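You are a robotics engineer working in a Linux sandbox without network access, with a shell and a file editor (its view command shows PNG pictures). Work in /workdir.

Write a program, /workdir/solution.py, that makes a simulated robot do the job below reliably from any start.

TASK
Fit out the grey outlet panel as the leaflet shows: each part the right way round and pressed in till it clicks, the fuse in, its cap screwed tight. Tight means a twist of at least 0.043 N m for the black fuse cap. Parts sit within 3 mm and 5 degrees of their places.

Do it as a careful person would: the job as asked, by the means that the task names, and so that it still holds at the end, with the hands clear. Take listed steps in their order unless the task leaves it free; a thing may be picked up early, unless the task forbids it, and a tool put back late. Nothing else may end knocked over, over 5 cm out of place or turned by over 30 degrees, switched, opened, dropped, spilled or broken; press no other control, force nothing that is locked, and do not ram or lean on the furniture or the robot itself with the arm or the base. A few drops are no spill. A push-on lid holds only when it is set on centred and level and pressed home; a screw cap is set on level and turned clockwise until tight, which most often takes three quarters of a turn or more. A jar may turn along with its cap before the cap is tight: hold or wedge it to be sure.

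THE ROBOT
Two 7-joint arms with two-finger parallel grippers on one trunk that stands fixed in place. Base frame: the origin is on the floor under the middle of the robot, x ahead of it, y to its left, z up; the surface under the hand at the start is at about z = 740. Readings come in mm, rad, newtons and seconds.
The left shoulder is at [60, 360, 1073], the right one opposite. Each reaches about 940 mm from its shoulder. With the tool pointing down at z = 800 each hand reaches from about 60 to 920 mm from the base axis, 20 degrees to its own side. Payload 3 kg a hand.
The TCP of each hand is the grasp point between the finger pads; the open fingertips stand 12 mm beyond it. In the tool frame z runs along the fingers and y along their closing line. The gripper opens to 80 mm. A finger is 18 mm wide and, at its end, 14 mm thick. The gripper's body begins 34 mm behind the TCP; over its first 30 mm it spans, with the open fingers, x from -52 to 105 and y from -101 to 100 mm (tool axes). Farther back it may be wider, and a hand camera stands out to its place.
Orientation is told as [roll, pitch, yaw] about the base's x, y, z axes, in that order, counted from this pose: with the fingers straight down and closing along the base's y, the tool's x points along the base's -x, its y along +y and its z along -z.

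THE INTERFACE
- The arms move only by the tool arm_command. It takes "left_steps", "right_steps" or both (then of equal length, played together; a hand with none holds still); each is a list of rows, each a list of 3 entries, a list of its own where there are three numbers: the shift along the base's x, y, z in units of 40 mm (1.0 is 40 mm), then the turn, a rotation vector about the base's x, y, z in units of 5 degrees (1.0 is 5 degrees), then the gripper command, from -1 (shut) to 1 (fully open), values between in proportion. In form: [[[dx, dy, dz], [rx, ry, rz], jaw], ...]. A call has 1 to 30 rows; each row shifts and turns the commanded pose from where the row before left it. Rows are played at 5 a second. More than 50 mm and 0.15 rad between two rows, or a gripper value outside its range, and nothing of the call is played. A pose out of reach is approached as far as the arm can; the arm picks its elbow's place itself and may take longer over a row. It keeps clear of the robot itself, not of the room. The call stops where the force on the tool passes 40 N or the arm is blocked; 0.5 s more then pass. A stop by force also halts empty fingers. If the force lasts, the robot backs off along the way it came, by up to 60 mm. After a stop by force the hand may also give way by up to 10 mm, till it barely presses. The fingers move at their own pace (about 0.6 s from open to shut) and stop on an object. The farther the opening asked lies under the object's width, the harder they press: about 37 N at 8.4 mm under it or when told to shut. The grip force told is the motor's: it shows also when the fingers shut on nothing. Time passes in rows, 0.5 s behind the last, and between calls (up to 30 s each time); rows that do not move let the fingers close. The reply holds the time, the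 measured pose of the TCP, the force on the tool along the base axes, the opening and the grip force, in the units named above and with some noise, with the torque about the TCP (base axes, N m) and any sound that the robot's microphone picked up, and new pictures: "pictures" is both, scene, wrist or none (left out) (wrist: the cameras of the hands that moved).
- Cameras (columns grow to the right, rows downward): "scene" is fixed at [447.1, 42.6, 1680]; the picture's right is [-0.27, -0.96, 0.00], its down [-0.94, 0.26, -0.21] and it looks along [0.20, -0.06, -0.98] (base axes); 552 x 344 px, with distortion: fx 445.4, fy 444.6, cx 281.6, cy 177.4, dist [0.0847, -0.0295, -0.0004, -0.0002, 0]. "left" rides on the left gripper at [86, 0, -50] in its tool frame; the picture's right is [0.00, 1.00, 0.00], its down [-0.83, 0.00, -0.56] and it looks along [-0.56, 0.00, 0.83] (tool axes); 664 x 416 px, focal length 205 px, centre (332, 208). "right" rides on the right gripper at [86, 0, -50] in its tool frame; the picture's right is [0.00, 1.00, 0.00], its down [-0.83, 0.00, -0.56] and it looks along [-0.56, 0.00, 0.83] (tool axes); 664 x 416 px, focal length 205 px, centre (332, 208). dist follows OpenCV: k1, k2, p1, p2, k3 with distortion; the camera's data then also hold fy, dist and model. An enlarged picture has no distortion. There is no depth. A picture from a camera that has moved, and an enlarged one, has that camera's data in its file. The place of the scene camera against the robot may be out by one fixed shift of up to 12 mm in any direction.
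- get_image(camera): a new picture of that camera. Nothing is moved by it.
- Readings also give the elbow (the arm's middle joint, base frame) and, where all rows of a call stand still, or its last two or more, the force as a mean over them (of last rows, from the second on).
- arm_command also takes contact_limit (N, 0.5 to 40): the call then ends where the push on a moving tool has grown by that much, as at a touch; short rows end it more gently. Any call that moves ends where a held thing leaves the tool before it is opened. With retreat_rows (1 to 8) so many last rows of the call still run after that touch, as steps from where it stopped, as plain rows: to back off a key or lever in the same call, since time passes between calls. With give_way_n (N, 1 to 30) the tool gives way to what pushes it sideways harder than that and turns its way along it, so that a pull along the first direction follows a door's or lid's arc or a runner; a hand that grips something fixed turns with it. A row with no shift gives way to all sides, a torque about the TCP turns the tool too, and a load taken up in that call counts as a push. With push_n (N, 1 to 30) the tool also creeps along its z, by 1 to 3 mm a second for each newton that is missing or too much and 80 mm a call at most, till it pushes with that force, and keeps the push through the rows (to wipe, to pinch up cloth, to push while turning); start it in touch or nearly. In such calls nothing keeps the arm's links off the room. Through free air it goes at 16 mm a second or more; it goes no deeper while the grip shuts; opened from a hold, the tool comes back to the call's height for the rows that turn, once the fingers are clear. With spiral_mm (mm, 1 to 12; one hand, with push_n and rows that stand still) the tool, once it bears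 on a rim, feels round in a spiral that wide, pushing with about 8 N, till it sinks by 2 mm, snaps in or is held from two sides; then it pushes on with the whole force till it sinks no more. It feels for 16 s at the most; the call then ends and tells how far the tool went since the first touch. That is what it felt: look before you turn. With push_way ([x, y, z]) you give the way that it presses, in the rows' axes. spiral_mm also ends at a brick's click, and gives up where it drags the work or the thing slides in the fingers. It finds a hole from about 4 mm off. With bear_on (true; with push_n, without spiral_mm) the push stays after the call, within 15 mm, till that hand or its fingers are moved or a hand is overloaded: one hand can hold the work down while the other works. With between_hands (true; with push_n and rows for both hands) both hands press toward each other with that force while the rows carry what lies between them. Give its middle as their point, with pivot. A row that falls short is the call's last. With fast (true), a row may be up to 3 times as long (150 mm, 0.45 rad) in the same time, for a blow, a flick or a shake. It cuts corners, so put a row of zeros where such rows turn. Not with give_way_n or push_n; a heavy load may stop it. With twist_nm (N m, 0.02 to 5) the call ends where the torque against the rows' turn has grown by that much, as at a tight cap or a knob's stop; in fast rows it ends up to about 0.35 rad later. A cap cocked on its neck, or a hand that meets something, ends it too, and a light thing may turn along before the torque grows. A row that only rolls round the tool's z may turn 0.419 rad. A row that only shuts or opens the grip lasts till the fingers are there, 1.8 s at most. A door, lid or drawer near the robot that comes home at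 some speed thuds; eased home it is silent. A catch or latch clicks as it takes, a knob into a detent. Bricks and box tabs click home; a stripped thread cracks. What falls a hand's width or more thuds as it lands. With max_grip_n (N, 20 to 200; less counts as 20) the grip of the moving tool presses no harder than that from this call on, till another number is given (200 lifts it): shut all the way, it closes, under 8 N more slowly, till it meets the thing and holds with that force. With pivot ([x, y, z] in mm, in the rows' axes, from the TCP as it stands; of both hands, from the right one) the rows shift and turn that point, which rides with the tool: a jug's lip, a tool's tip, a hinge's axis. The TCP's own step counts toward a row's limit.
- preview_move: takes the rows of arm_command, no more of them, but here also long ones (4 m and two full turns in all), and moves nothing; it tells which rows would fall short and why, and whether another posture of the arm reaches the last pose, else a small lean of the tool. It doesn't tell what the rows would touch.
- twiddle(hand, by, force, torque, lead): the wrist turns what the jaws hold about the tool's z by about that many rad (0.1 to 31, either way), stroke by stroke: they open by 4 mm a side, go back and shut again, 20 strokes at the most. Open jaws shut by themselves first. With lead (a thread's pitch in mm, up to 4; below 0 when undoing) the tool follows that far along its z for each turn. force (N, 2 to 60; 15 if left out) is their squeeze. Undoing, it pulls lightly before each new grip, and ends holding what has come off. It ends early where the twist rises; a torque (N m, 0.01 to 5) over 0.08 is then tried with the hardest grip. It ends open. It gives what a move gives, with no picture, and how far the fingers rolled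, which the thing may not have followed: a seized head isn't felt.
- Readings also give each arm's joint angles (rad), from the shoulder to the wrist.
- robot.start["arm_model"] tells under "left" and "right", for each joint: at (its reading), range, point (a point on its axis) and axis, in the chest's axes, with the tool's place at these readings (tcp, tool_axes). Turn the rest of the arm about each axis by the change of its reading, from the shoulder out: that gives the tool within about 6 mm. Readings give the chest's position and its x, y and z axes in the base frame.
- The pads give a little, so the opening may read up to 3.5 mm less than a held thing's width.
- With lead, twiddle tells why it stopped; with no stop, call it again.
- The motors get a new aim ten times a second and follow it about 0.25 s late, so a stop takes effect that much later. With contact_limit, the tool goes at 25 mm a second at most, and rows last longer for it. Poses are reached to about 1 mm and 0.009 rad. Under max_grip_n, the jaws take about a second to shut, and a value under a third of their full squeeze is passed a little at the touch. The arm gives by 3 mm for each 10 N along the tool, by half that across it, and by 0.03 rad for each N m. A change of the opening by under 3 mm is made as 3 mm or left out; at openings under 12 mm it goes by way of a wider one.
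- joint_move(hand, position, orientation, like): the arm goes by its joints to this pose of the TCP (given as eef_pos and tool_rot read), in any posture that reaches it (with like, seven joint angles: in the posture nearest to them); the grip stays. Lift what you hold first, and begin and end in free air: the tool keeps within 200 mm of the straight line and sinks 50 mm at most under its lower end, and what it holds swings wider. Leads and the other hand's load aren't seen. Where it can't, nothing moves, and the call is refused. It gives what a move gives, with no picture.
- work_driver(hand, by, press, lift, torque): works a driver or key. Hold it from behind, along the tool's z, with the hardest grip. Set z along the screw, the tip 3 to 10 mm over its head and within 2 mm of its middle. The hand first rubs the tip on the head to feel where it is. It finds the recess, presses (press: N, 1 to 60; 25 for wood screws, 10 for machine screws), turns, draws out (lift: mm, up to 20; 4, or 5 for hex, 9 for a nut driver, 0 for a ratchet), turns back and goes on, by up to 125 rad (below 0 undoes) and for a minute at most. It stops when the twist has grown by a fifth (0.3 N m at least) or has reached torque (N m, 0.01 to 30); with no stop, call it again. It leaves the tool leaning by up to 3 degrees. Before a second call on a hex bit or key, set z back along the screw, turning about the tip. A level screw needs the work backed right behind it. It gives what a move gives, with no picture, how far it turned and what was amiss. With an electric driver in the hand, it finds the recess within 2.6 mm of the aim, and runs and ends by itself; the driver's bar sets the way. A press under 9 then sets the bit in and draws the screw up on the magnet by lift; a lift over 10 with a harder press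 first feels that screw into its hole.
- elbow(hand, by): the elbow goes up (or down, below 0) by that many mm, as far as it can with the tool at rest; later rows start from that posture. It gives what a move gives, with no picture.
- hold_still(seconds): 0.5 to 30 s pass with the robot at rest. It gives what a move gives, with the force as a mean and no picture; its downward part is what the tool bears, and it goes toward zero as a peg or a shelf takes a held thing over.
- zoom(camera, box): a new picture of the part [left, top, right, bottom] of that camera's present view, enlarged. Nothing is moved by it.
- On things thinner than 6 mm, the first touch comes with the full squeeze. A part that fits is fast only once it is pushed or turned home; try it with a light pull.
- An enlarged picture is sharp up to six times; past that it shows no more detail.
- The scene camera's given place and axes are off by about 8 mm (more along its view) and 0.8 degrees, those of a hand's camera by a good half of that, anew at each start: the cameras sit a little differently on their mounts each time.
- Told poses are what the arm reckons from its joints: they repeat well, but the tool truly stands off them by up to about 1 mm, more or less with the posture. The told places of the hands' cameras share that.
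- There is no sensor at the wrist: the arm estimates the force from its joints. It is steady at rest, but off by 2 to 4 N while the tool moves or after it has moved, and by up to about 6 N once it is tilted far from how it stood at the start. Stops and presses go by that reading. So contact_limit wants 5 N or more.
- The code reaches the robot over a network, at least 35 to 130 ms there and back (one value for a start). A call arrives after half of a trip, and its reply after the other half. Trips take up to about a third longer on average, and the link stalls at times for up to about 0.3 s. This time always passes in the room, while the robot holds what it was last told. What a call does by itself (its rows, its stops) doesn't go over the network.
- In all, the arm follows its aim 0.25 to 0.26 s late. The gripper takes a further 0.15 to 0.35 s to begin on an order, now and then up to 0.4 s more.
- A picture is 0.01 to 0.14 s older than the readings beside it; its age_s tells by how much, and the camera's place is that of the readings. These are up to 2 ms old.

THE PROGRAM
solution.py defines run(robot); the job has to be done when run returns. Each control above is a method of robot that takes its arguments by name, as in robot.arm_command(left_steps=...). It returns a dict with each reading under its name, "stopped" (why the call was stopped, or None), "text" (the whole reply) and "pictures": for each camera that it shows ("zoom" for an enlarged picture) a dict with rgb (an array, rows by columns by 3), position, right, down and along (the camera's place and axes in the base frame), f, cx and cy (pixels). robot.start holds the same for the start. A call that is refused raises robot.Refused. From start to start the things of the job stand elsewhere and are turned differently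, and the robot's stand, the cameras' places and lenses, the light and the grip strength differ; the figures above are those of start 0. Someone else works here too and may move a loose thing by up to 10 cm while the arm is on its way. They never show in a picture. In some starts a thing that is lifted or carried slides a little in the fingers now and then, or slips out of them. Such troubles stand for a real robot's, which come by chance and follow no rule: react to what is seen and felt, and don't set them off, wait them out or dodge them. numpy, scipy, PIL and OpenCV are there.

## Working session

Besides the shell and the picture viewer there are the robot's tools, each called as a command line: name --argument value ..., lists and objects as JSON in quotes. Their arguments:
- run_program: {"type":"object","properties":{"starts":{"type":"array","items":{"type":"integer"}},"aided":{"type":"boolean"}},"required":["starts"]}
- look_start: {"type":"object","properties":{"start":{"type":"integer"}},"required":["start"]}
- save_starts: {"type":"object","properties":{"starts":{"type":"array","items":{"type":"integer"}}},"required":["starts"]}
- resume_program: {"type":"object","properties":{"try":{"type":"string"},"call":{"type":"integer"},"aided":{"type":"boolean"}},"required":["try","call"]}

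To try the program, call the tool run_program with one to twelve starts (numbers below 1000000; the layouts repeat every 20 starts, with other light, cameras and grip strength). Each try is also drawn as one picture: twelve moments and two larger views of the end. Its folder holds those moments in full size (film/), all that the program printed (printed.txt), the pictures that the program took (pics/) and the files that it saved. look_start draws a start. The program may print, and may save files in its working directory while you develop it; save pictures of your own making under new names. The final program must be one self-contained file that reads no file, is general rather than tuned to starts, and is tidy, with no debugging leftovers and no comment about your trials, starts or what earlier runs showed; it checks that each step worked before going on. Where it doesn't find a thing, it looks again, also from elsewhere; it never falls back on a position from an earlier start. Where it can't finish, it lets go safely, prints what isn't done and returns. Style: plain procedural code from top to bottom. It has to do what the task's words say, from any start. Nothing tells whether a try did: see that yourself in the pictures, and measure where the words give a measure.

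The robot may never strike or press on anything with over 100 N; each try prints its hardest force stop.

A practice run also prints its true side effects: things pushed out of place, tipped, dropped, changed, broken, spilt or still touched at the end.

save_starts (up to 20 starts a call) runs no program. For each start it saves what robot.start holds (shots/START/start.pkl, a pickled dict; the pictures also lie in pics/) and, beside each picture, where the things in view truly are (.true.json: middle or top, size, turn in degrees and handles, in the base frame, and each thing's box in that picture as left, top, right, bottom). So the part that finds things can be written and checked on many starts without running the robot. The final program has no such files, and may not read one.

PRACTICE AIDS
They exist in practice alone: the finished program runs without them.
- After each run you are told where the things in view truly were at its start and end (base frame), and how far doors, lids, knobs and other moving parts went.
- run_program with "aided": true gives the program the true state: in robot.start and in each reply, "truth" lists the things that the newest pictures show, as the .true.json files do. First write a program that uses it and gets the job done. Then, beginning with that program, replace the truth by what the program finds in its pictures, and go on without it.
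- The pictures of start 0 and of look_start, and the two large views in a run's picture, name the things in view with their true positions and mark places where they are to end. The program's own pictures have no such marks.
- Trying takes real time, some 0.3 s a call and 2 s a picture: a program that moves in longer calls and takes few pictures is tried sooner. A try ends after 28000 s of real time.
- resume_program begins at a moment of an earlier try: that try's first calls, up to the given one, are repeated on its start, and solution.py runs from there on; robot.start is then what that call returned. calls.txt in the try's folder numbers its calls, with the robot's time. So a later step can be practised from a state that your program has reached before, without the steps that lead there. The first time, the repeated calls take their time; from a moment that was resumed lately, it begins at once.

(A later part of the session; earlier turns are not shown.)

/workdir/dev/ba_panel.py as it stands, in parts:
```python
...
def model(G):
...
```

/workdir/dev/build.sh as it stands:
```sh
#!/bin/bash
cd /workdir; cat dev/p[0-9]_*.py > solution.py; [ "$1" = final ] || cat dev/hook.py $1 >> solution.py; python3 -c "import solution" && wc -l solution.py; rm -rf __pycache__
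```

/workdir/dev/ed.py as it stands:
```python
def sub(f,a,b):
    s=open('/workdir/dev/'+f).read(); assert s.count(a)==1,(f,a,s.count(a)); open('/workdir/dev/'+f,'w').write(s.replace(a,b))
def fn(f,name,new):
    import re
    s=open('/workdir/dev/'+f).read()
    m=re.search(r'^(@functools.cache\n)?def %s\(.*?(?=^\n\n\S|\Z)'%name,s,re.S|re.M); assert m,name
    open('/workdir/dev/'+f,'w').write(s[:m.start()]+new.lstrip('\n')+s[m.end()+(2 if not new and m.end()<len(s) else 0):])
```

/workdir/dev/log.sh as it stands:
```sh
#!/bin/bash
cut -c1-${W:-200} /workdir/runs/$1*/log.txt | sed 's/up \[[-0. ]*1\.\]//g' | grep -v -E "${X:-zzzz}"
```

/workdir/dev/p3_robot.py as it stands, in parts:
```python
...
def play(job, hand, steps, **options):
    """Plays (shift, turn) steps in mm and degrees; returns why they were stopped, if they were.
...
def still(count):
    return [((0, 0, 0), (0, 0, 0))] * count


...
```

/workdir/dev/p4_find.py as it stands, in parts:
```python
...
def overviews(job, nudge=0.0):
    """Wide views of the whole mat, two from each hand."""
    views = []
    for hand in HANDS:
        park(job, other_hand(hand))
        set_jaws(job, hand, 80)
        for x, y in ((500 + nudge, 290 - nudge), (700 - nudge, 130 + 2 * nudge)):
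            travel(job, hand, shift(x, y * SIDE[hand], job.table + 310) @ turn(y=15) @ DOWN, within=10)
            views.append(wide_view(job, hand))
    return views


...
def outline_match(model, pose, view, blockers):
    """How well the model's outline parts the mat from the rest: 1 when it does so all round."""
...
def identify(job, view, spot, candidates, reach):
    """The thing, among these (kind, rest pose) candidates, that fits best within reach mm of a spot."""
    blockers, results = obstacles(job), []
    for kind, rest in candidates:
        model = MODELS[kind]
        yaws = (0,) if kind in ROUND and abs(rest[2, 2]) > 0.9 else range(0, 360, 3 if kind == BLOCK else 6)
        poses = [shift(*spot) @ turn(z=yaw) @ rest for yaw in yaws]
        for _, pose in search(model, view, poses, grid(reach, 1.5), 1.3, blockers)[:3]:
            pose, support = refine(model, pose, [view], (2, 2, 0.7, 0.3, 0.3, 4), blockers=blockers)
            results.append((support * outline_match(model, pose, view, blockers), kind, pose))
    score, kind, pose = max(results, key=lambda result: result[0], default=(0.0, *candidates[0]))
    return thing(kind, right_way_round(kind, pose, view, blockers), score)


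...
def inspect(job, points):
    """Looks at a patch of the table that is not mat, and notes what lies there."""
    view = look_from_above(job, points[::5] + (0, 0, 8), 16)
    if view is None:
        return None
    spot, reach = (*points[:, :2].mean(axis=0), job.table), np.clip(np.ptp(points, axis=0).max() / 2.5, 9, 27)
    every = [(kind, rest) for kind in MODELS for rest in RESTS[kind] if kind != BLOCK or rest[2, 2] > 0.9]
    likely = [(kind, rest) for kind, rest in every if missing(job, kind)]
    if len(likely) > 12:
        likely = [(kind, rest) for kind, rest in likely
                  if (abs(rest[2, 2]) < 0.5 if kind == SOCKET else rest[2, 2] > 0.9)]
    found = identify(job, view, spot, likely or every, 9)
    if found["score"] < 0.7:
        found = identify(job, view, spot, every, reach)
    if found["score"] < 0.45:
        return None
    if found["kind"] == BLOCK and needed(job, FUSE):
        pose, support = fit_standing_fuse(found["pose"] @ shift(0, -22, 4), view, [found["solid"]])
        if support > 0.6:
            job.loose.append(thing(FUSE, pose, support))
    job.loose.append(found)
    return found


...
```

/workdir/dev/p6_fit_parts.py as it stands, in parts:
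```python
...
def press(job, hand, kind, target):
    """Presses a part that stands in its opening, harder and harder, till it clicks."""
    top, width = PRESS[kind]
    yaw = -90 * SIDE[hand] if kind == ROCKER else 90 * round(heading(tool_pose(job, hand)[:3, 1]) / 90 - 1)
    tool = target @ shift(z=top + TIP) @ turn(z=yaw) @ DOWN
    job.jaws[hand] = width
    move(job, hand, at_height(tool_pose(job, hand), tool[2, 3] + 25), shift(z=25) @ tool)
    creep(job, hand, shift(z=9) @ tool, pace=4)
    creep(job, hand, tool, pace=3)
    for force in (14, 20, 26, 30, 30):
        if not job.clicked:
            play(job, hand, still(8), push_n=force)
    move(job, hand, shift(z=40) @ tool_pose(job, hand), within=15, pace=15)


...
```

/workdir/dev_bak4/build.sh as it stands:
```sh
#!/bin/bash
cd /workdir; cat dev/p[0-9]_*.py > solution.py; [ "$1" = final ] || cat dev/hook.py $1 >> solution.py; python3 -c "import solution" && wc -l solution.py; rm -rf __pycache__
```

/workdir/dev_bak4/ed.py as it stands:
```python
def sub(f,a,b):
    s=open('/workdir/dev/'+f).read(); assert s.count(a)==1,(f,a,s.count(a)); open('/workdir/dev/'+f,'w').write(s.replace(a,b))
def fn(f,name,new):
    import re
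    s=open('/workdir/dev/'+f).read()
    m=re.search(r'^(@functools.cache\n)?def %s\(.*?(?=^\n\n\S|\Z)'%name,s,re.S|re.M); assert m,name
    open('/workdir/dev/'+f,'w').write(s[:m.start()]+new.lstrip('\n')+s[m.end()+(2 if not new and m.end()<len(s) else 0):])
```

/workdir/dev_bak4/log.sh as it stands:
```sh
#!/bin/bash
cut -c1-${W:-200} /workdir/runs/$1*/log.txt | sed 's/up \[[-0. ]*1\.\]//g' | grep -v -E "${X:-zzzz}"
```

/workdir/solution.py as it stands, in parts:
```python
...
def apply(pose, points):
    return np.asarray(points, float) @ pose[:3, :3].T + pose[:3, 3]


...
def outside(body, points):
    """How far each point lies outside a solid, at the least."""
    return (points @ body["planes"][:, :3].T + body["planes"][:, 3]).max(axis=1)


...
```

```bash
cd /workdir && cat dev/p0_geom.py dev/p1_models.py dev/p2_fit.py
```

```text
"""Fits out the outlet panel as its leaflet shows.

Lengths are in mm and angles in degrees; a pose is a 4 x 4 matrix in the base frame.
Everything is found by fitting edge models to the pictures of the hand cameras.
"""
import functools
import itertools
from contextlib import suppress
from types import SimpleNamespace

import cv2
import numpy as np
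from scipy.ndimage import map_coordinates
from scipy.optimize import least_squares
from scipy.spatial import ConvexHull
from scipy.spatial.transform import Rotation


# ---------------------------------------------------------------- geometry

def turn(x=0.0, y=0.0, z=0.0):
    """The pose that only turns, by this rotation vector."""
    pose = np.eye(4)
    pose[:3, :3] = Rotation.from_rotvec([x, y, z], degrees=True).as_matrix()
    return pose


def shift(x=0.0, y=0.0, z=0.0):
    pose = np.eye(4)
    pose[:3, 3] = x, y, z
    return pose


def apply(pose, points):
    return np.asarray(points, float) @ pose[:3, :3].T + pose[:3, 3]


def inverse(pose):
    return np.linalg.inv(pose)


def rotation_between(first, second):
    """The rotation vector, in base axes, that takes the first pose's axes to the second's."""
    return Rotation.from_matrix(second[:3, :3] @ first[:3, :3].T).as_rotvec(degrees=True)


def angle_between(a, b):
    return np.degrees(np.arctan2(np.linalg.norm(np.cross(a, b)), np.dot(a, b)))


def heading(vector):
    return np.degrees(np.arctan2(vector[1], vector[0]))


def wrap(angle):
    return (angle + 180.0) % 360.0 - 180.0


def rectangle(x, y, length, width, z):
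    return [(x + a * length / 2, y + b * width / 2, z) for a, b in ((1, 1), (-1, 1), (-1, -1), (1, -1))]


def circle(x, y, radius, z, corners=32):
    return [(x + radius * np.cos(a), y + radius * np.sin(a), z) for a in np.arange(corners) * 2 * np.pi / corners]


def box(xs, ys, zs):
    return list(itertools.product(xs, ys, zs))


def lathe(*rings):
    """Corners of a round solid, from its (radius, z) profile."""
    return [point for radius, z in rings for point in circle(0, 0, radius, z)]


def grid(reach, step, axes=np.eye(3)[:2]):
    """Shifts in a square pattern along two axes."""
    values = np.arange(-reach, reach + 1e-6, step)
    return np.array(list(itertools.product(values, values))) @ axes


def solid(corners):
    """A convex solid: its corners, its face planes and its edges with the normals on both sides."""
    corners = np.array(corners, float)
    hull = ConvexHull(corners)
    normals = hull.equations[:, :3]
    edges = [(*corners[np.delete(hull.simplices[i], k)], normals[i], normals[j])
             for i, others in enumerate(hull.neighbors) for k, j in enumerate(others)
             if j > i and normals[i] @ normals[j] < 0.9999]
    planes = np.unique(hull.equations.round(5), axis=0)
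    return {"corners": corners[hull.vertices], "planes": planes, "edges": edges}


def moved(body, pose):
    normals = body["planes"][:, :3] @ pose[:3, :3].T
    planes = np.column_stack([normals, body["planes"][:, 3] - normals @ pose[:3, 3]])
    return {"corners": apply(pose, body["corners"]), "planes": planes}


def grown(body, by):
    return {**body, "planes": body["planes"] - (0, 0, 0, by)}


def outside(body, points):
    """How far each point lies outside a solid, at the least."""
    return (points @ body["planes"][:, :3].T + body["planes"][:, 3]).max(axis=1)


def edge_model(solids, marks=(), holes=(), spacing=1.2):
    """Points along the edges of convex solids, flat marks (corners anticlockwise) and the rims of upright holes."""
    solids = [solid(corners) for corners in solids]
    lines = [(*edge, False) for body in solids for edge in body["edges"]]
    lines += [(a, b, first * (-1, -1, 1), second * (-1, -1, 1), False) for corners in holes
              for a, b, first, second in solid(corners)["edges"] if a[2] == b[2]]
    for mark in map(np.array, marks):
        normal = np.cross(mark[1] - mark[0], mark[2] - mark[1])
        normal /= np.linalg.norm(normal)
        lines += [(a, b, normal, normal, True) for a, b in zip(mark, np.roll(mark, -1, axis=0))]
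    rows = []
    for a, b, first, second, is_mark in lines:
        length = np.linalg.norm(b - a)
        count = max(1, round(length / spacing))
        sharp = is_mark or first @ second < 0.75
        rows += [(a + (b - a) * (k + 0.5) / count, (b - a) / length, first, second, sharp) for k in range(count)]
    model = dict(zip(("points", "tangents", "first", "second", "sharp"), map(np.array, zip(*rows))))
    model["solids"] = solids
    model["corners"] = np.vstack([body["corners"] for body in solids]) if solids else model["points"]
    model["middle"] = (model["corners"].min(axis=0) + model["corners"].max(axis=0)) / 2
    return model


def rest_poses(model, is_round):
    """The poses in which a model can lie on the level z = 0, with its middle over the origin."""
    hull, poses = solid(model["corners"]), {}
    for plane in hull["planes"]:
        normal = plane[:3] / np.linalg.norm(plane[:3])
        height = -(normal @ model["middle"] + plane[3])
        if outside(hull, model["middle"][None] + normal * height)[0] < 1e-3:
            pose = np.eye(4)
            pose[:3, :3] = Rotation.align_vectors([[0, 0, -1]], [normal])[0].as_matrix()
            key = tuple(normal[2 * is_round:].round(2) + 0.0)
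            poses[key] = shift(z=height) @ pose @ shift(*-model["middle"])
    return list(poses.values())


# ---------------------------------------------------------------- the things and the robot

# A part's frame lies on the face that ends up against the panel, with the panel's axes.
MAINS, USB, ROCKER, SOCKET, FUSE, CAP = "mains outlet", "USB module", "rocker", "fuse socket", "fuse", "fuse cap"
BLOCK = "fuse block"
ROUND = (SOCKET, FUSE, CAP)
CAP_RADIUS, CAP_HEIGHT = 8.8, 16.8


def on_rocker(points):
    return [(x, y, np.interp(x, (-11.6, 0, 11.6), (4.45, 5.7, 9.05))) for x, y, _ in points]


# Each shape is a list of convex solids and a list of flat marks on them.
SHAPES = {
    MAINS: ([box((-13, 13), (-23, 23), (0, 4.5)), box((-10.6, 10.6), (-20.55, 20.55), (-19.2, 0))],
            [rectangle(10.85, 0, 2.65, 8.15, 4.5),
             [(x, y, 4.5) for x, y in ((8.42, 10.95), (0, 17.9), (-8.42, 10.95),
                                       (-8.42, -10.95), (0, -17.9), (8.42, -10.95))]]),
    USB: ([box((-13.95, 13.95), (-11.95, 11.95), (0.6, 4.1)), box((-11.7, 11.7), (-9.77, 9.77), (-18.8, 0.6))],
          [rectangle(5.97, 0, 5.8, 13.2, 4.65), rectangle(6.92, 0, 2.03, 11.1, 4.65),
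           rectangle(-2.98, 0, 5.8, 13.2, 4.65), rectangle(-2.03, 0, 2.03, 11.1, 4.65),
           circle(-9.95, 0, 1.74, 4.75, 10)]),
    ROCKER: ([box((-15.85, 15.85), (-12.2, 12.2), (0, 3.05)), box((-13.8, 13.8), (-10.8, 10.8), (-19.0, 0)),
              rectangle(-5.8, 0, 11.6, 18.1, 3.05) + on_rocker(rectangle(-5.8, 0, 11.6, 18.1, 0)),
              rectangle(5.8, 0, 11.6, 18.1, 3.05) + on_rocker(rectangle(5.8, 0, 11.6, 18.1, 0))],
             [on_rocker(rectangle(6.25, 0, 5.75, 1.2, 0)), on_rocker(circle(-6.0, 0, 2.92, 0, 14))]),
    SOCKET: ([lathe((9.47, 0), (9.47, 3)), lathe((5.42, 3), (5.42, 10)), lathe((6.85, 0), (6.85, -24), (5.65, -25.9))],
             [circle(0, 0, 3.51, 10, 16)]),
    FUSE: ([lathe((3.13, 0), (3.13, 5.75)), lathe((3.07, 5.75), (3.07, 25.85)), lathe((3.13, 25.85), (3.13, 31.6))],
           []),
    CAP: ([lathe((CAP_RADIUS, 0), (CAP_RADIUS, CAP_HEIGHT))], []),
    BLOCK: ([box((-18, 18), (-45, 45), (0, 16))], [circle(0, 22, 7.5, 16), circle(0, -22, 3.75, 16, 16)]),
}
MODELS = {kind: edge_model(*shape) for kind, shape in SHAPES.items()}
HULLS = {kind: solid(model["corners"]) for kind, model in MODELS.items()}
RESTS = {kind: rest_poses(model, kind in ROUND) for kind, model in MODELS.items()}
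# The half turns after which a part looks the same but for its marks.
HALF_TURNS = {MAINS: turn(z=180), USB: turn(z=180), ROCKER: turn(z=180), CAP: shift(z=CAP_HEIGHT) @ turn(x=180)}

# The panel's frame lies on its top face. Its cut-outs are listed in the leaflet's order.
CUTOUTS = [(MAINS, 17, 2.15, 21.8, 41.1), (MAINS, -17, 2.15, 21.8, 41.1), (USB, 0, 52, 23.8, 19.85),
           (ROCKER, 13.95, -48.75, 27.8, 21.8), (SOCKET, -20.95, -48.7, 13.9, 13.9)]
# The seats in the panel's frame, in the leaflet's order.
SEATS = [(kind, shift(x, y)) for kind, x, y, _, _ in CUTOUTS]
SEATS += [(FUSE, SEATS[-1][1] @ shift(z=-16)), (CAP, SEATS[-1][1] @ shift(z=3))]
PANEL_PLATE = box((-40, 40), (-75, 75), (-2, 0))
PANEL_HEIGHT = 36.0
JIG = [box((-46.5, 46.5), (-82.5, 82.5), (-36, 0)), box((-55, 55), (-96, 96), (-36, -28))]
LEAFLET = [(x, y, z) for y in (-210, 210) for x, z in ((0, 0), (193, 265), (193, 0))]
TABLE_Z = 740.0

HANDS = ("left", "right")
SIDE = {"left": 1, "right": -1}
DOWN = turn(y=180)
# Joint angles, the same for both arms, that leave room to move: at rest, and with the tool turned to the other hand.
EASY_POSTURE = [0.0, -0.3, 0.0, 2.3, 0.0, 1.0, 0.0]
FACING_POSTURE = [0.8, 0.45, -0.2, 2.45, 1.9, 1.3, -2.5]
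UPPER_ARM, FOREARM, FOREARM_KINK, WRIST_ASIDE, WRIST_BACK, TIP = 327.0, 393.0, 12.0, 88.0, 207.0, 12.0
HAND_BODY = [box((-17, 17), (-101, 101), (-34, -35)) + box((-32, 32), (-101, 101), (-55, -100)),
             box((-52, -30), (-20, 20), (-47, -100)), box((30, 110), (-20, 20), (-41, -100)),
             lathe((50, -100), (50, -260))]


def fingers(opening):
    return [box((-9, 9), (side * opening / 2, side * (opening / 2 + 14)), (TIP, -8))
            + box((-10.5, 10.5), (side * opening / 2, side * (opening / 2 + 27)), (-36,)) for side in (1, -1)]


@functools.cache
def panel_model(fitted):
    """The edge model of the panel's cut-outs after so many steps."""
    solids, marks, holes = [], [], []
    for kind, x, y, _, _ in CUTOUTS[:fitted]:
        solids += [apply(shift(x, y), corners) for corners in SHAPES[kind][0] if np.min(corners, axis=0)[2] > -1]
        marks += [apply(shift(x, y), corners) for corners in SHAPES[kind][1]]
    for kind, x, y, length, width in CUTOUTS[fitted:]:
        holes.append([corner for z in (0, -2) for corner in
                      (circle(x, y, length / 2, z) if kind in ROUND else rectangle(x, y, length, width, z))])
    return edge_model(solids, marks, holes)


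# ---------------------------------------------------------------- fitting models to pictures

def project(view, points):
    local = (points - view["camera"][:3, 3]) @ view["camera"][:3, :3]
    return view["centre"] + view["f"] * local[..., :2] / np.maximum(local[..., 2:], 1.0)


def on_level(view, pixels, z):
    """Where the rays through these pixels meet the level plane at height z."""
    flat = (np.asarray(pixels, float) - view["centre"]) / view["f"]
    rays = np.concatenate([flat, np.ones_like(flat[..., :1])], axis=-1) @ view["camera"][:3, :3].T
    eye = view["camera"][:3, 3]
    return eye + rays * (z - eye[2]) / np.minimum(rays[..., 2:], -1e-3)


def pixels_per_mm(view, point):
    return view["f"] / max(1.0, (point - view["camera"][:3, 3]) @ view["camera"][:3, 2])


def hidden(points, eye, bodies):
    """Which points have one of the solids between them and the eye."""
    rays = eye - points
    rays /= np.linalg.norm(rays, axis=1, keepdims=True)
    blocked = np.zeros(len(points), bool)
    for body in bodies:
        normals = body["planes"][:, :3]
        height, climb = points @ normals.T + body["planes"][:, 3] + 0.03, rays @ normals.T
        crossing = -height / np.where(np.abs(climb) < 1e-9, 1e-9, climb)
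        enter = np.where(climb < 0, crossing, 0.0).max(axis=1, initial=0.0)
        leave = np.where(climb >= 0, crossing, np.linalg.norm(eye - points, axis=1)[:, None]).min(axis=1)
        blocked |= enter < leave
    return blocked


def visible_edges(model, pose, view, blockers=()):
    """The model's edge points that show in the view: their indices, pixels and normals in the picture."""
    eye = apply(inverse(pose), view["camera"][:3, 3])
    sight = eye - model["points"]
    sight /= np.linalg.norm(sight, axis=1, keepdims=True)
    first, second = (sight * model["first"]).sum(axis=1), (sight * model["second"]).sum(axis=1)
    outline = (first > 0) != (second > 0)
    index = np.flatnonzero(outline | (model["sharp"] & (np.minimum(first, second) > 0.15)))
    index = index[~hidden(model["points"][index], eye, model["solids"])]
    points = apply(pose, model["points"][index])
    pixels = project(view, points)
    along = project(view, points + 0.2 * model["tangents"][index] @ pose[:3, :3].T) - pixels
    height, width = view["rgb"].shape[:2]
    keep = (pixels > 4).all(axis=1) & (pixels < (width - 5, height - 5)).all(axis=1)
    keep &= ~hidden(points, view["camera"][:3, 3], [*view["fingers"], *blockers])
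    along /= np.linalg.norm(along, axis=1, keepdims=True) + 1e-12
    return index[keep], pixels[keep], np.column_stack([-along[:, 1], along[:, 0]])[keep]


def add_edges(view):
    """Adds a smoothed copy of the picture and the contrast that counts as a clear edge in it."""
    smooth = cv2.GaussianBlur(view["rgb"].astype(np.float32), (0, 0), 1.0)
    rows, columns = np.gradient(smooth, axis=(0, 1))
    contrast = np.sqrt((rows ** 2 + columns ** 2).sum(axis=2)) / (smooth.mean(axis=2) + 30)
    view.update(smooth=smooth, slopes=(columns, rows), clear=max(0.03, 3.5 * float(np.median(contrast))))
    return view


def edge_maps(view, slack):
    """For each of 12 directions, how clear an edge that way lies within slack pixels (0 to 1)."""
    key = ("maps", slack)
    if key not in view:
        columns, rows = view["slopes"]
        scale = (view["smooth"].mean(axis=2) + 30) * view["clear"]
        xx, yy, xy = (columns ** 2).sum(axis=2), (rows ** 2).sum(axis=2), (columns * rows).sum(axis=2)
        strength = np.clip(np.sqrt(xx + yy) / scale - 0.4, 0, 1.2) / 1.2
        direction = 0.5 * np.arctan2(2 * xy, xx - yy)
        disc = cv2.getStructuringElement(cv2.MORPH_ELLIPSE, (2 * slack + 1, 2 * slack + 1))
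        view[key] = np.stack([cv2.dilate((strength * np.cos(direction - k * np.pi / 12) ** 16).astype(np.float32), disc)
                              for k in range(12)])
    return view[key]


def search(model, view, poses, shifts, slack_mm, blockers=()):
    """Tries each pose at each shift; returns (score, pose) for the best shift of each pose, best first."""
    results = []
    maps = edge_maps(view, max(1, round(slack_mm * pixels_per_mm(view, apply(poses[0], model["middle"])))))
    for pose in poses:
        index, _, normals = visible_edges(model, pose, view, blockers)
        step = 1 + len(index) // 150
        index, normals = index[::step], normals[::step]
        if len(index) < 8:
            continue
        bins = np.round(np.arctan2(normals[:, 1], normals[:, 0]) * 12 / np.pi).astype(int) % 12
        pixels = np.round(project(view, apply(pose, model["points"][index]) + shifts[:, None])).astype(int)
        columns, rows = pixels[..., 0].clip(0, maps.shape[2] - 1), pixels[..., 1].clip(0, maps.shape[1] - 1)
        scores = maps[bins, rows, columns].mean(axis=1)
        near_best = scores > scores.max() - 0.01
        centre = shifts[near_best].mean(axis=0)
        best = np.argmin(np.where(near_best, np.linalg.norm(shifts - centre, axis=1), np.inf))
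        results.append((float(scores[best]), shift(*shifts[best]) @ pose))
    return sorted(results, key=lambda result: -result[0])


def colours_at(view, pixels):
    return np.stack([map_coordinates(view["smooth"][..., c], [pixels[..., 1], pixels[..., 0]], order=1, mode="nearest")
                     for c in range(3)], axis=-1)


def match_edges(view, pixels, normals, reach):
    """Seeks an edge within reach pixels along each normal; returns its offsets and how clear it is."""
    offsets = np.linspace(-reach - 1, reach + 1, 2 * int(min(2 * reach, 40)) + 5)
    tangents = normals[:, ::-1] * (1, -1)
    at = (pixels[:, None, None] + normals[:, None, None] * offsets[:, None, None]
          + tangents[:, None, None] * np.array([-2.0, 0.0, 2.0])[:, None])
    profile = colours_at(view, at).mean(axis=2)
    slope = np.linalg.norm(np.gradient(profile, offsets, axis=1), axis=2)
    strength = slope / (profile.mean(axis=2) + 30) / view["clear"]
    peak = (slope[:, 1:-1] >= slope[:, :-2]) & (slope[:, 1:-1] >= slope[:, 2:])
    merit = peak * np.minimum(strength[:, 1:-1], 6) ** 0.7 * np.exp(-(offsets[1:-1] / reach) ** 2)
    best, rows = merit.argmax(axis=1) + 1, np.arange(len(pixels))
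    before, top, after = slope[rows, best - 1], slope[rows, best], slope[rows, best + 1]
    fraction = np.clip(0.5 * (before - after) / np.minimum(before - 2 * top + after, -1e-9), -0.5, 0.5)
    clear = np.clip(strength[rows, best] - 0.4, 0, 1) * (merit.max(axis=1) > 0)
    return offsets[best] + fraction * (offsets[1] - offsets[0]), clear


def nudged(pose, pivot, axes, step):
    """The pose shifted by step[:3] and turned by step[3:] about the pivot, both in the given axes."""
    return shift(*(pivot + axes @ step[:3])) @ turn(*(axes @ step[3:])) @ shift(*-pivot) @ pose


def refine(model, pose, views, spread, axes=np.eye(3), reach=2.0, blockers=()):
    """Fits a pose to the views. spread is how far it may be off, along and about the given axes.

    Returns the pose and its support: the share of the model's visible edges that the views confirm.
    """
    pivot, spread, step = apply(pose, model["middle"]), np.array(spread, float), np.zeros(6)
    for reach_mm in (reach, reach, reach / 2, reach / 3, 0.0, 0.0):
        matches = []
        for view in views:
            index, pixels, normals = visible_edges(model, nudged(pose, pivot, axes, step), view, blockers)
            scale = pixels_per_mm(view, pivot)
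            window = max(2.5, 0.4 * scale, reach_mm * scale)
            offsets, clear = match_edges(view, pixels, normals, window)
            matches.append((view, model["points"][index], pixels + normals * offsets[:, None], normals, clear,
                            np.full(len(index), window / 3)))

        def misses(trial):
            fitted = nudged(pose, pivot, axes, trial)
            return np.concatenate([((project(view, apply(fitted, points)) - found) * normals).sum(axis=1) / noise
                                   for view, points, found, normals, _, noise in matches])

        clear = np.concatenate([match[4] for match in matches])
        if len(clear) < 8:
            return pose, 0.0
        base = misses(step)
        slopes = np.column_stack([(misses(step + 0.01 * unit) - base) / 0.01 for unit in np.eye(6)])
        change = np.zeros(6)
        for _ in range(5):
            weights = 0.3 * clear / (1 + (base + slopes @ change) ** 2)
            normal = slopes.T @ (slopes * weights[:, None]) + np.diag(spread ** -2)
            change = -np.linalg.solve(normal, slopes.T @ (weights * base) + step / spread ** 2)
        step += change
    return nudged(pose, pivot, axes, step), float(np.mean(clear * (np.abs(misses(step)) < 2)))


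def best_fit(model, view, poses, shifts, slack_mm, spread, blockers=(), axes=np.eye(3)):
    """Refines the best few of the poses that a search finds; returns the best (pose, support)."""
    fits = [refine(model, pose, [view], spread, axes, 2 * slack_mm, blockers)
            for _, pose in search(model, view, poses, shifts, slack_mm, blockers)[:3]]
    return max(fits, key=lambda fit: fit[1], default=(poses[0], 0.0))
```

```bash
cd /workdir && cat dev/x_snap.py dev/dbg.py; for r in 044 045 046 047 048; do echo == $r; dev/log.sh $r | tail -22; done
```

```text
def run(robot):
    n = int(open('/workdir/dev/counter').read()); open('/workdir/dev/counter', 'w').write(str(n + 1))
    z = [[0, 0, 0], [0, 0, 0], 14 / 40 - 1]
    out = []
    def go(rows, **k):
        r = robot.arm_command(left_steps=rows, **k)
        out.append('%s %s %s %s %s %s' % (r['time_s'], k, r['left_eef_pos'], r['left_wrist_force'], (r['stopped'] or '')[:90], 'snap' in r['text']))
        return 'snap' in r['text']
    if n == 0:
        go([z] * 3)
        for f in (22, 24, 26, 28, 30):
            if go([z] * 8, push_n=f): break
    elif n == 1:
        for f in range(21, 31):
            if go([z] * 5, push_n=f): break
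    elif n == 2:
        for f in (23, 26, 29):
            if go([z] * 8, push_n=f, give_way_n=2): break
    else:
        step = (0.1, 0.2, 0.3)[n % 3]
        for _ in range(12):
            if go([[[0, 0, -step / 40], [0, 0, 0], z[2]]] * int(1.01 / step)): break
    open('/workdir/dev/snap.txt', 'a').write('%d %s\n' % (n, '\n   '.join(out)))
def draw(view, items, name=None, gamma=0.75):
    im=(255*(view['rgb']/255.)**gamma).astype(np.uint8).copy()
    for k,(model,pose) in enumerate(items):
        _,px,_=visible_edges(model,pose,view)
        for u,v in px: cv2.circle(im,(int(round(u*16)),int(round(v*16))),12,((255,255,0),(255,0,255),(0,255,255))[k%3],-1,cv2.LINE_AA,4)
    if name: cv2.imwrite(name,im[:,:,::-1])
    return im
def montage(ims,cols,name,sc=1):
    ims=[cv2.resize(i,(int(664*sc),int(416*sc)),interpolation=cv2.INTER_AREA) for i in ims]
    while len(ims)%cols: ims.append(np.zeros_like(ims[0]))
    cv2.imwrite('/workdir/view/'+name+'.png',np.vstack([np.hstack(ims[i:i+cols]) for i in range(0,len(ims),cols)])[:,:,::-1])
def loadv(run,n):
    f=glob.glob('/workdir/runs/%s*/v%03d.pkl'%(run,n))[0]
    d=pickle.load(open(f,'rb')); d['rgb']=cv2.imread(f[:-3]+'png')[:,:,::-1].copy()
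    d['fingers']=[moved(solid(c),d['tool']) for c in fingers(d['opening'])] if 'tool' in d else []
    return add_edges(d)
def loadjob(run):
    return SimpleNamespace(**pickle.load(open(glob.glob('/workdir/runs/%s*/job.pkl'%run)[0],'rb')))
def P(pose): return '(%.2f %.2f %.2f yaw %.2f up %s)' % (*pose[:3, 3], heading(pose[:3, 0]), pose[:3, 2].round(3).tolist())
== 044
== 045
== 046
== 047
== 048
```

```bash
cd /workdir && cut -c1-200 dev/snap.txt
```

```text
0 166.4 {} [597.2, -18.0, 793.8] [-4.7, 5.7, 19.7]  False
   168.6 {'push_n': 22} [597.2, -18.0, 793.8] [-5.2, 6.4, 21.9]  False
   170.7 {'push_n': 24} [597.3, -18.0, 793.8] [-5.8, 7.1, 23.9]  False
   172.9 {'push_n': 26} [597.3, -18.0, 793.8] [-6.5, 7.6, 26.1]  False
   174.1 {'push_n': 28} [598.1, -19.0, 793.1] [0.0, 0.4, 2.3] stopped in row 3 (left hand): the force on the tool passed its limit at 54 N (the readings True
1 166.8 {'push_n': 21} [597.2, -18.0, 793.8] [-5.0, 6.1, 21.7]  False
   168.3 {'push_n': 22} [597.2, -18.0, 793.8] [-5.3, 6.2, 22.0]  False
   169.9 {'push_n': 23} [597.2, -18.0, 793.8] [-5.7, 7.2, 23.9]  False
   171.5 {'push_n': 24} [597.3, -18.0, 793.8] [-5.8, 6.9, 24.2]  False
   173.1 {'push_n': 25} [597.3, -18.0, 793.8] [-5.6, 7.1, 23.9]  False
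   174.6 {'push_n': 26} [597.3, -18.0, 793.8] [-6.4, 7.6, 26.1]  False
   175.9 {'push_n': 27} [597.1, -18.4, 792.8] [0.7, -0.7, 1.4] stopped in row 4 (left hand): the force on the tool passed its limit at 40 N (the readings True
2 167.4 {'push_n': 23, 'give_way_n': 2} [597.1, -17.8, 792.9] [0.6, -0.1, 23.2]  True
3 167.8 {} [597.2, -18.0, 793.8] [-5.0, 6.3, 22.0]  False
   170.3 {} [597.3, -18.0, 793.8] [-5.8, 7.0, 24.2]  False
   172.9 {} [597.3, -18.0, 793.8] [-6.6, 7.7, 26.2]  False
   175.5 {} [597.2, -17.7, 792.8] [-6.8, 7.7, 26.0]  True
4 166.8 {} [597.2, -18.0, 793.8] [-5.1, 6.2, 21.9]  False
   168.3 {} [597.2, -18.0, 793.8] [-5.9, 6.9, 24.2]  False
   169.9 {} [597.2, -18.0, 793.8] [-6.3, 7.8, 26.1]  False
   171.4 {} [598.1, -19.0, 792.9] [0.5, -1.0, -0.3] stopped in row 5 (left hand): the force on the tool passed its limit at 60 N (the readings True
```

```bash
cd /workdir && cat > /tmp/e1.py <<'EOF'
exec(open('/workdir/dev/ed.py').read())
sub('p6_fit_parts.py','''    for force in (14, 20, 26, 30, 30):
        if not job.clicked:
            play(job, hand, still(8), push_n=force)
''','''    for force in (12, 16, 19, 22, 25, 28, 30, 30):
        if not job.clicked:
            play(job, hand, still(8), push_n=force, give_way_n=2)
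    if not job.clicked:
        play(job, hand, [((0, 0, -0.2), (0, 0, 0))] * 15)
''')
EOF
python3 /tmp/e1.py; W=170 dev/log.sh 037_start34 | grep -E "identify|TROUBLE|PRINT|STEP|locate" | head -40; echo; W=170 dev/log.sh 037_start37 | grep -E "identify|TROUBLE|PRINT|STEP|locate" | head -40; echo; W=170 dev/log.sh 036_start29 | grep -E "identify|TROUBLE|PRINT|STEP|locate" | head -40
```

```text
[ 100  90.1 v20] identify [670. 284. 740.] 7 9 0.89 USB module (665.4 281.9 760.5 yaw 82.6 )
[ 112  94.3 v21] identify [585. 204. 740.] 6 9 0.88 mains outlet (582.4 205.0 760.2 yaw -74.4 )
[ 123  98.2 v22] identify [703. 146. 740.] 6 9 0.85 mains outlet (699.4 147.7 760.1 yaw -6.2 )
[ 134 107.6 v23] identify [721. -94. 740.] 5 9 0.97 fuse socket (714.8 -87.7 750.1 yaw 92.7 up [-0.7   0.7   0.11])
[ 142 111.5 v24] identify [ 626. -242.  740.] 4 9 0.99 fuse block (625.6 -241.2 740.5 yaw -0.1 up [-0.01  0.    1.  ])
[ 165 114.7 v25] identify [ 570. -254.  740.] 10 9 0.78 fuse cap (570.7 -252.3 740.0 yaw -0.1 )
[ 165 114.7 v25] STEP 0 mains outlet call 58
[ 207 158.7 v32] STEP 1 mains outlet call 87
[ 247 202.9 v39] STEP 2 USB module call 117
[ 261 222.2 v42] TROUBLE in play the part slipped out of the left hand ['(596.4 74.4 825.0 yaw -75.3 up [-0.01 -0.01  1.  ]) open 0.0 F [-0.5 -1.8 -0.4]', '(379.8 -420.0 
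[ 261 222.2 v42] PRINT The USB module: the part slipped out of the left hand
[ 289 262.9 v49] identify [612. 113. 740.] 2 9 0.89 USB module (609.4 114.2 760.5 yaw 25.8 )
[ 296 269.9 v50] identify [ 412. -279.  740.] 7 9 0.34 rocker (404.7 -283.9 755.7 yaw -57.1 up [-0.55  0.83  0.1 ])
[ 307 269.9 v50] identify [ 412. -279.  740.] 29 9 0.34 rocker (404.7 -283.9 755.7 yaw -57.1 up [-0.55  0.83  0.1 ])
[ 352 321.5 v56] STEP 3 rocker call 182
[ 354 326.3 v57] PRINT The rocker: no loose rocker was found
[ 380 356.1 v64] identify [ 412. -279.  740.] 7 9 0.33 rocker (404.6 -284.0 755.5 yaw -57.1 up [-0.55  0.83  0.1 ])
[ 389 356.1 v64] identify [ 412. -279.  740.] 29 9 0.33 rocker (404.6 -284.0 755.5 yaw -57.1 up [-0.55  0.83  0.1 ])
[ 419 374.6 v67] locate [ 412.18 -279.02  743.28] rocker 0.87 (409.6 -291.8 761.0 yaw 123.1 )
[ 463 435.3 v73] STEP 4 fuse socket call 234
[ 479 455.5 v76] TROUBLE in play the part slipped out of the right hand ['(379.7 419.9 1030.8 yaw -0.2 ) open 80.1 F [-0.3  0.8  1.6]', '(608.0 -57.2 824.
[ 479 455.5 v76] PRINT The fuse socket: the part slipped out of the right hand
[ 505 493.3 v83] identify [708. -27. 740.] 3 9 0.93 fuse socket (703.8 -20.5 749.4 yaw 72.5 up [-0.48  0.87  0.1 ])
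[ 579 562.7 v92] STEP 5 fuse call 309
[ 608 596.6 v99] STEP 6 fuse cap call 333
[ 764 740.1 v106] PRINT The panel is fitted out.

[  89  91.5 v20] identify [768. 151. 740.] 7 9 0.90 mains outlet (761.8 149.9 760.3 yaw 15.5 )
[ 103  96.1 v21] identify [544. 146. 740.] 7 9 0.90 mains outlet (542.9 145.7 760.4 yaw 104.0 up [-0.01  0.    1.  ])
[ 109 100.1 v22] identify [545. 128. 740.] 6 9 0.44 fuse socket (532.5 137.1 749.6 yaw 145.2 up [-0.99 -0.13  0.11])
[ 142 100.1 v22] identify [545. 128. 740.] 29 13 0.94 USB module (535.2 142.2 759.0 yaw 14.0 )
[ 155 110.8 v23] identify [546.  95. 740.] 5 9 0.42 rocker (544.2 91.7 759.6 yaw 82.2 )
[ 196 110.8 v23] identify [546.  95. 740.] 29 20 0.88 USB module (543.1 90.0 760.5 yaw -97.6 )
[ 204 126.7 v24] identify [548. 110. 740.] 5 9 0.23 fuse cap (543.3 99.6 740.3 yaw 0.0 )
[ 211 126.7 v24] identify [548. 110. 740.] 29 9 0.67 fuse (534.6 100.0 743.4 yaw -92.7 up [ 1.   -0.05  0.  ])
[ 218 136.5 v25] identify [774.  80. 740.] 4 9 0.94 fuse socket (775.9 72.9 748.7 yaw -96.6 up [ 0.58 -0.81  0.11])
[ 227 145.8 v26] identify [ 617. -113.  740.] 11 9 0.82 fuse cap (618.6 -112.3 739.7 yaw -2.3 )
[ 238 151.8 v27] identify [ 676. -191.  740.] 8 9 0.99 fuse block (675.6 -190.2 740.6 yaw -0.2 )
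[ 247 157.7 v28] identify [ 554. -317.  740.] 7 9 0.75 rocker (555.5 -313.5 759.8 yaw -130.8 )
[ 247 157.7 v28] STEP 0 mains outlet call 64
[ 287 207.2 v35] STEP 1 mains outlet call 94
[ 324 250.4 v42] STEP 2 USB module call 123
[ 329 259.2 v44] TROUBLE in look_again the USB module is no longer where it was seen ['(535.3 142.1 824.2 yaw -76.0 ) open 42.9 F [ 3.1 -0.7 -0.4]', '(379
[ 329 259.2 v44] PRINT The USB module: the USB module is no longer where it was seen
[ 360 298.7 v51] identify [546.  82. 740.] 6 9 0.87 USB module (542.9 90.1 760.5 yaw -97.6 )
[ 405 349.3 v57] STEP 3 rocker call 178
[ 442 393.8 v64] STEP 4 fuse socket call 207
[ 520 470.2 v74] STEP 5 fuse call 253
[ 551 507.5 v81] STEP 6 fuse cap call 277
[ 702 655.3 v88] PRINT The panel is fitted out.

[  86  92.0 v20] identify [712. 249. 740.] 7 9 0.93 mains outlet (707.9 247.1 761.2 yaw 44.1 )
[  94  98.2 v21] identify [820. 186. 740.] 7 9 0.88 mains outlet (813.7 187.2 760.8 yaw 166.1 up [ 0.   -0.01  1.  ])
[ 102 103.9 v22] identify [631.  80. 740.] 6 9 0.12 rocker (640.1 73.9 759.0 yaw 0.0 )
[ 150 103.9 v22] identify [631.  80. 740.] 29 27 0.77 fuse block (620.8 57.4 740.2 yaw 90.2 )
[ 161 124.2 v23] identify [541.  35. 740.] 5 9 0.79 rocker (539.7 36.5 759.8 yaw -57.4 up [-0.    0.01  1.  ])
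[ 168 133.3 v24] identify [730. -97. 740.] 4 9 0.87 USB module (726.5 -96.4 759.6 yaw 72.6 )
[ 172 137.1 v25] identify [ 547. -204.  740.] 9 9 0.83 fuse cap (547.1 -202.8 740.1 yaw -1.0 )
[ 176 141.0 v26] identify [ 684. -235.  740.] 6 9 0.08 fuse (675.8 -220.0 742.9 yaw -116.9 up [ 0.9  -0.45 -0.  ])
[ 202 141.0 v26] identify [ 684. -235.  740.] 29 27 0.99 fuse block (675.3 -241.1 739.8 yaw -0.1 up [-0.01 -0.    1.  ])
[ 214 163.2 v27] identify [ 719. -196.  740.] 3 9 0.95 fuse socket (712.2 -191.7 749.4 yaw 111.0 up [-0.89  0.45  0.11])
[ 214 163.2 v27] STEP 0 mains outlet call 62
[ 259 210.7 v34] STEP 1 mains outlet call 92
[ 305 265.2 v41] STEP 2 USB module call 123
[ 347 312.8 v48] STEP 3 rocker call 153
[ 385 361.0 v55] STEP 4 fuse socket call 184
[ 446 434.8 v65] STEP 5 fuse call 228
[ 473 472.8 v72] STEP 6 fuse cap call 252
[ 633 625.0 v79] PRINT The panel is fitted out.
```

```bash
cd /workdir && cat > /tmp/e2.py <<'EOF'
exec(open('/workdir/dev/ed.py').read())
sub('p4_find.py','''    """Wide views of the whole mat, two from each hand."""''','''    """Wide views of the whole mat, three from each hand."""''')
sub('p4_find.py','''((500 + nudge, 290 - nudge), (700 - nudge, 130 + 2 * nudge)):''','''((500 + nudge, 310 - nudge), (450 + nudge, 110), (700 - nudge, 130 + 2 * nudge)):''')
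sub('p4_find.py','''            results.append((support * outline_match(model, pose, view, blockers), kind, pose))
''','''            if all((outside(body, apply(pose, model["points"])) < -3).mean() < 0.1 for body in blockers):
                results.append((support * outline_match(model, pose, view, blockers), kind, pose))
''')
sub('p4_find.py','''    """The thing, among these (kind, rest pose) candidates, that fits best within reach mm of a spot."""''','''    """The thing, among these (kind, rest pose) candidates, that fits best in free space within reach mm of a spot."""''')
sub('p4_find.py','''np.clip(np.ptp(points, axis=0).max() / 2.5, 9, 27)''','''np.clip(np.ptp(points, axis=0).max() / 2.5, 15, 27)''')
EOF
python3 /tmp/e2.py; dev/build.sh; awk 'length>120' solution.py | head -3
```

```text
1582 solution.py
            if not getattr(e, 'logged', 0): _log('TROUBLE in', name, e, [_t_(_D['job'], h) for h in HANDS]); e.logged = 1
    d = {k: v[k] for k in ('hand', 'tool', 'camera', 'f', 'centre', 'n') if k in v}; d['opening'] = opening(_D['job'], v['hand']) if 'hand' in v else 0
    pickle.dump(({k: v for k, v in vars(job).items() if k != 'robot'}, job.robot.start, job.robot.n), open('step%d.pkl' % len(job.fitted), 'wb'))
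```

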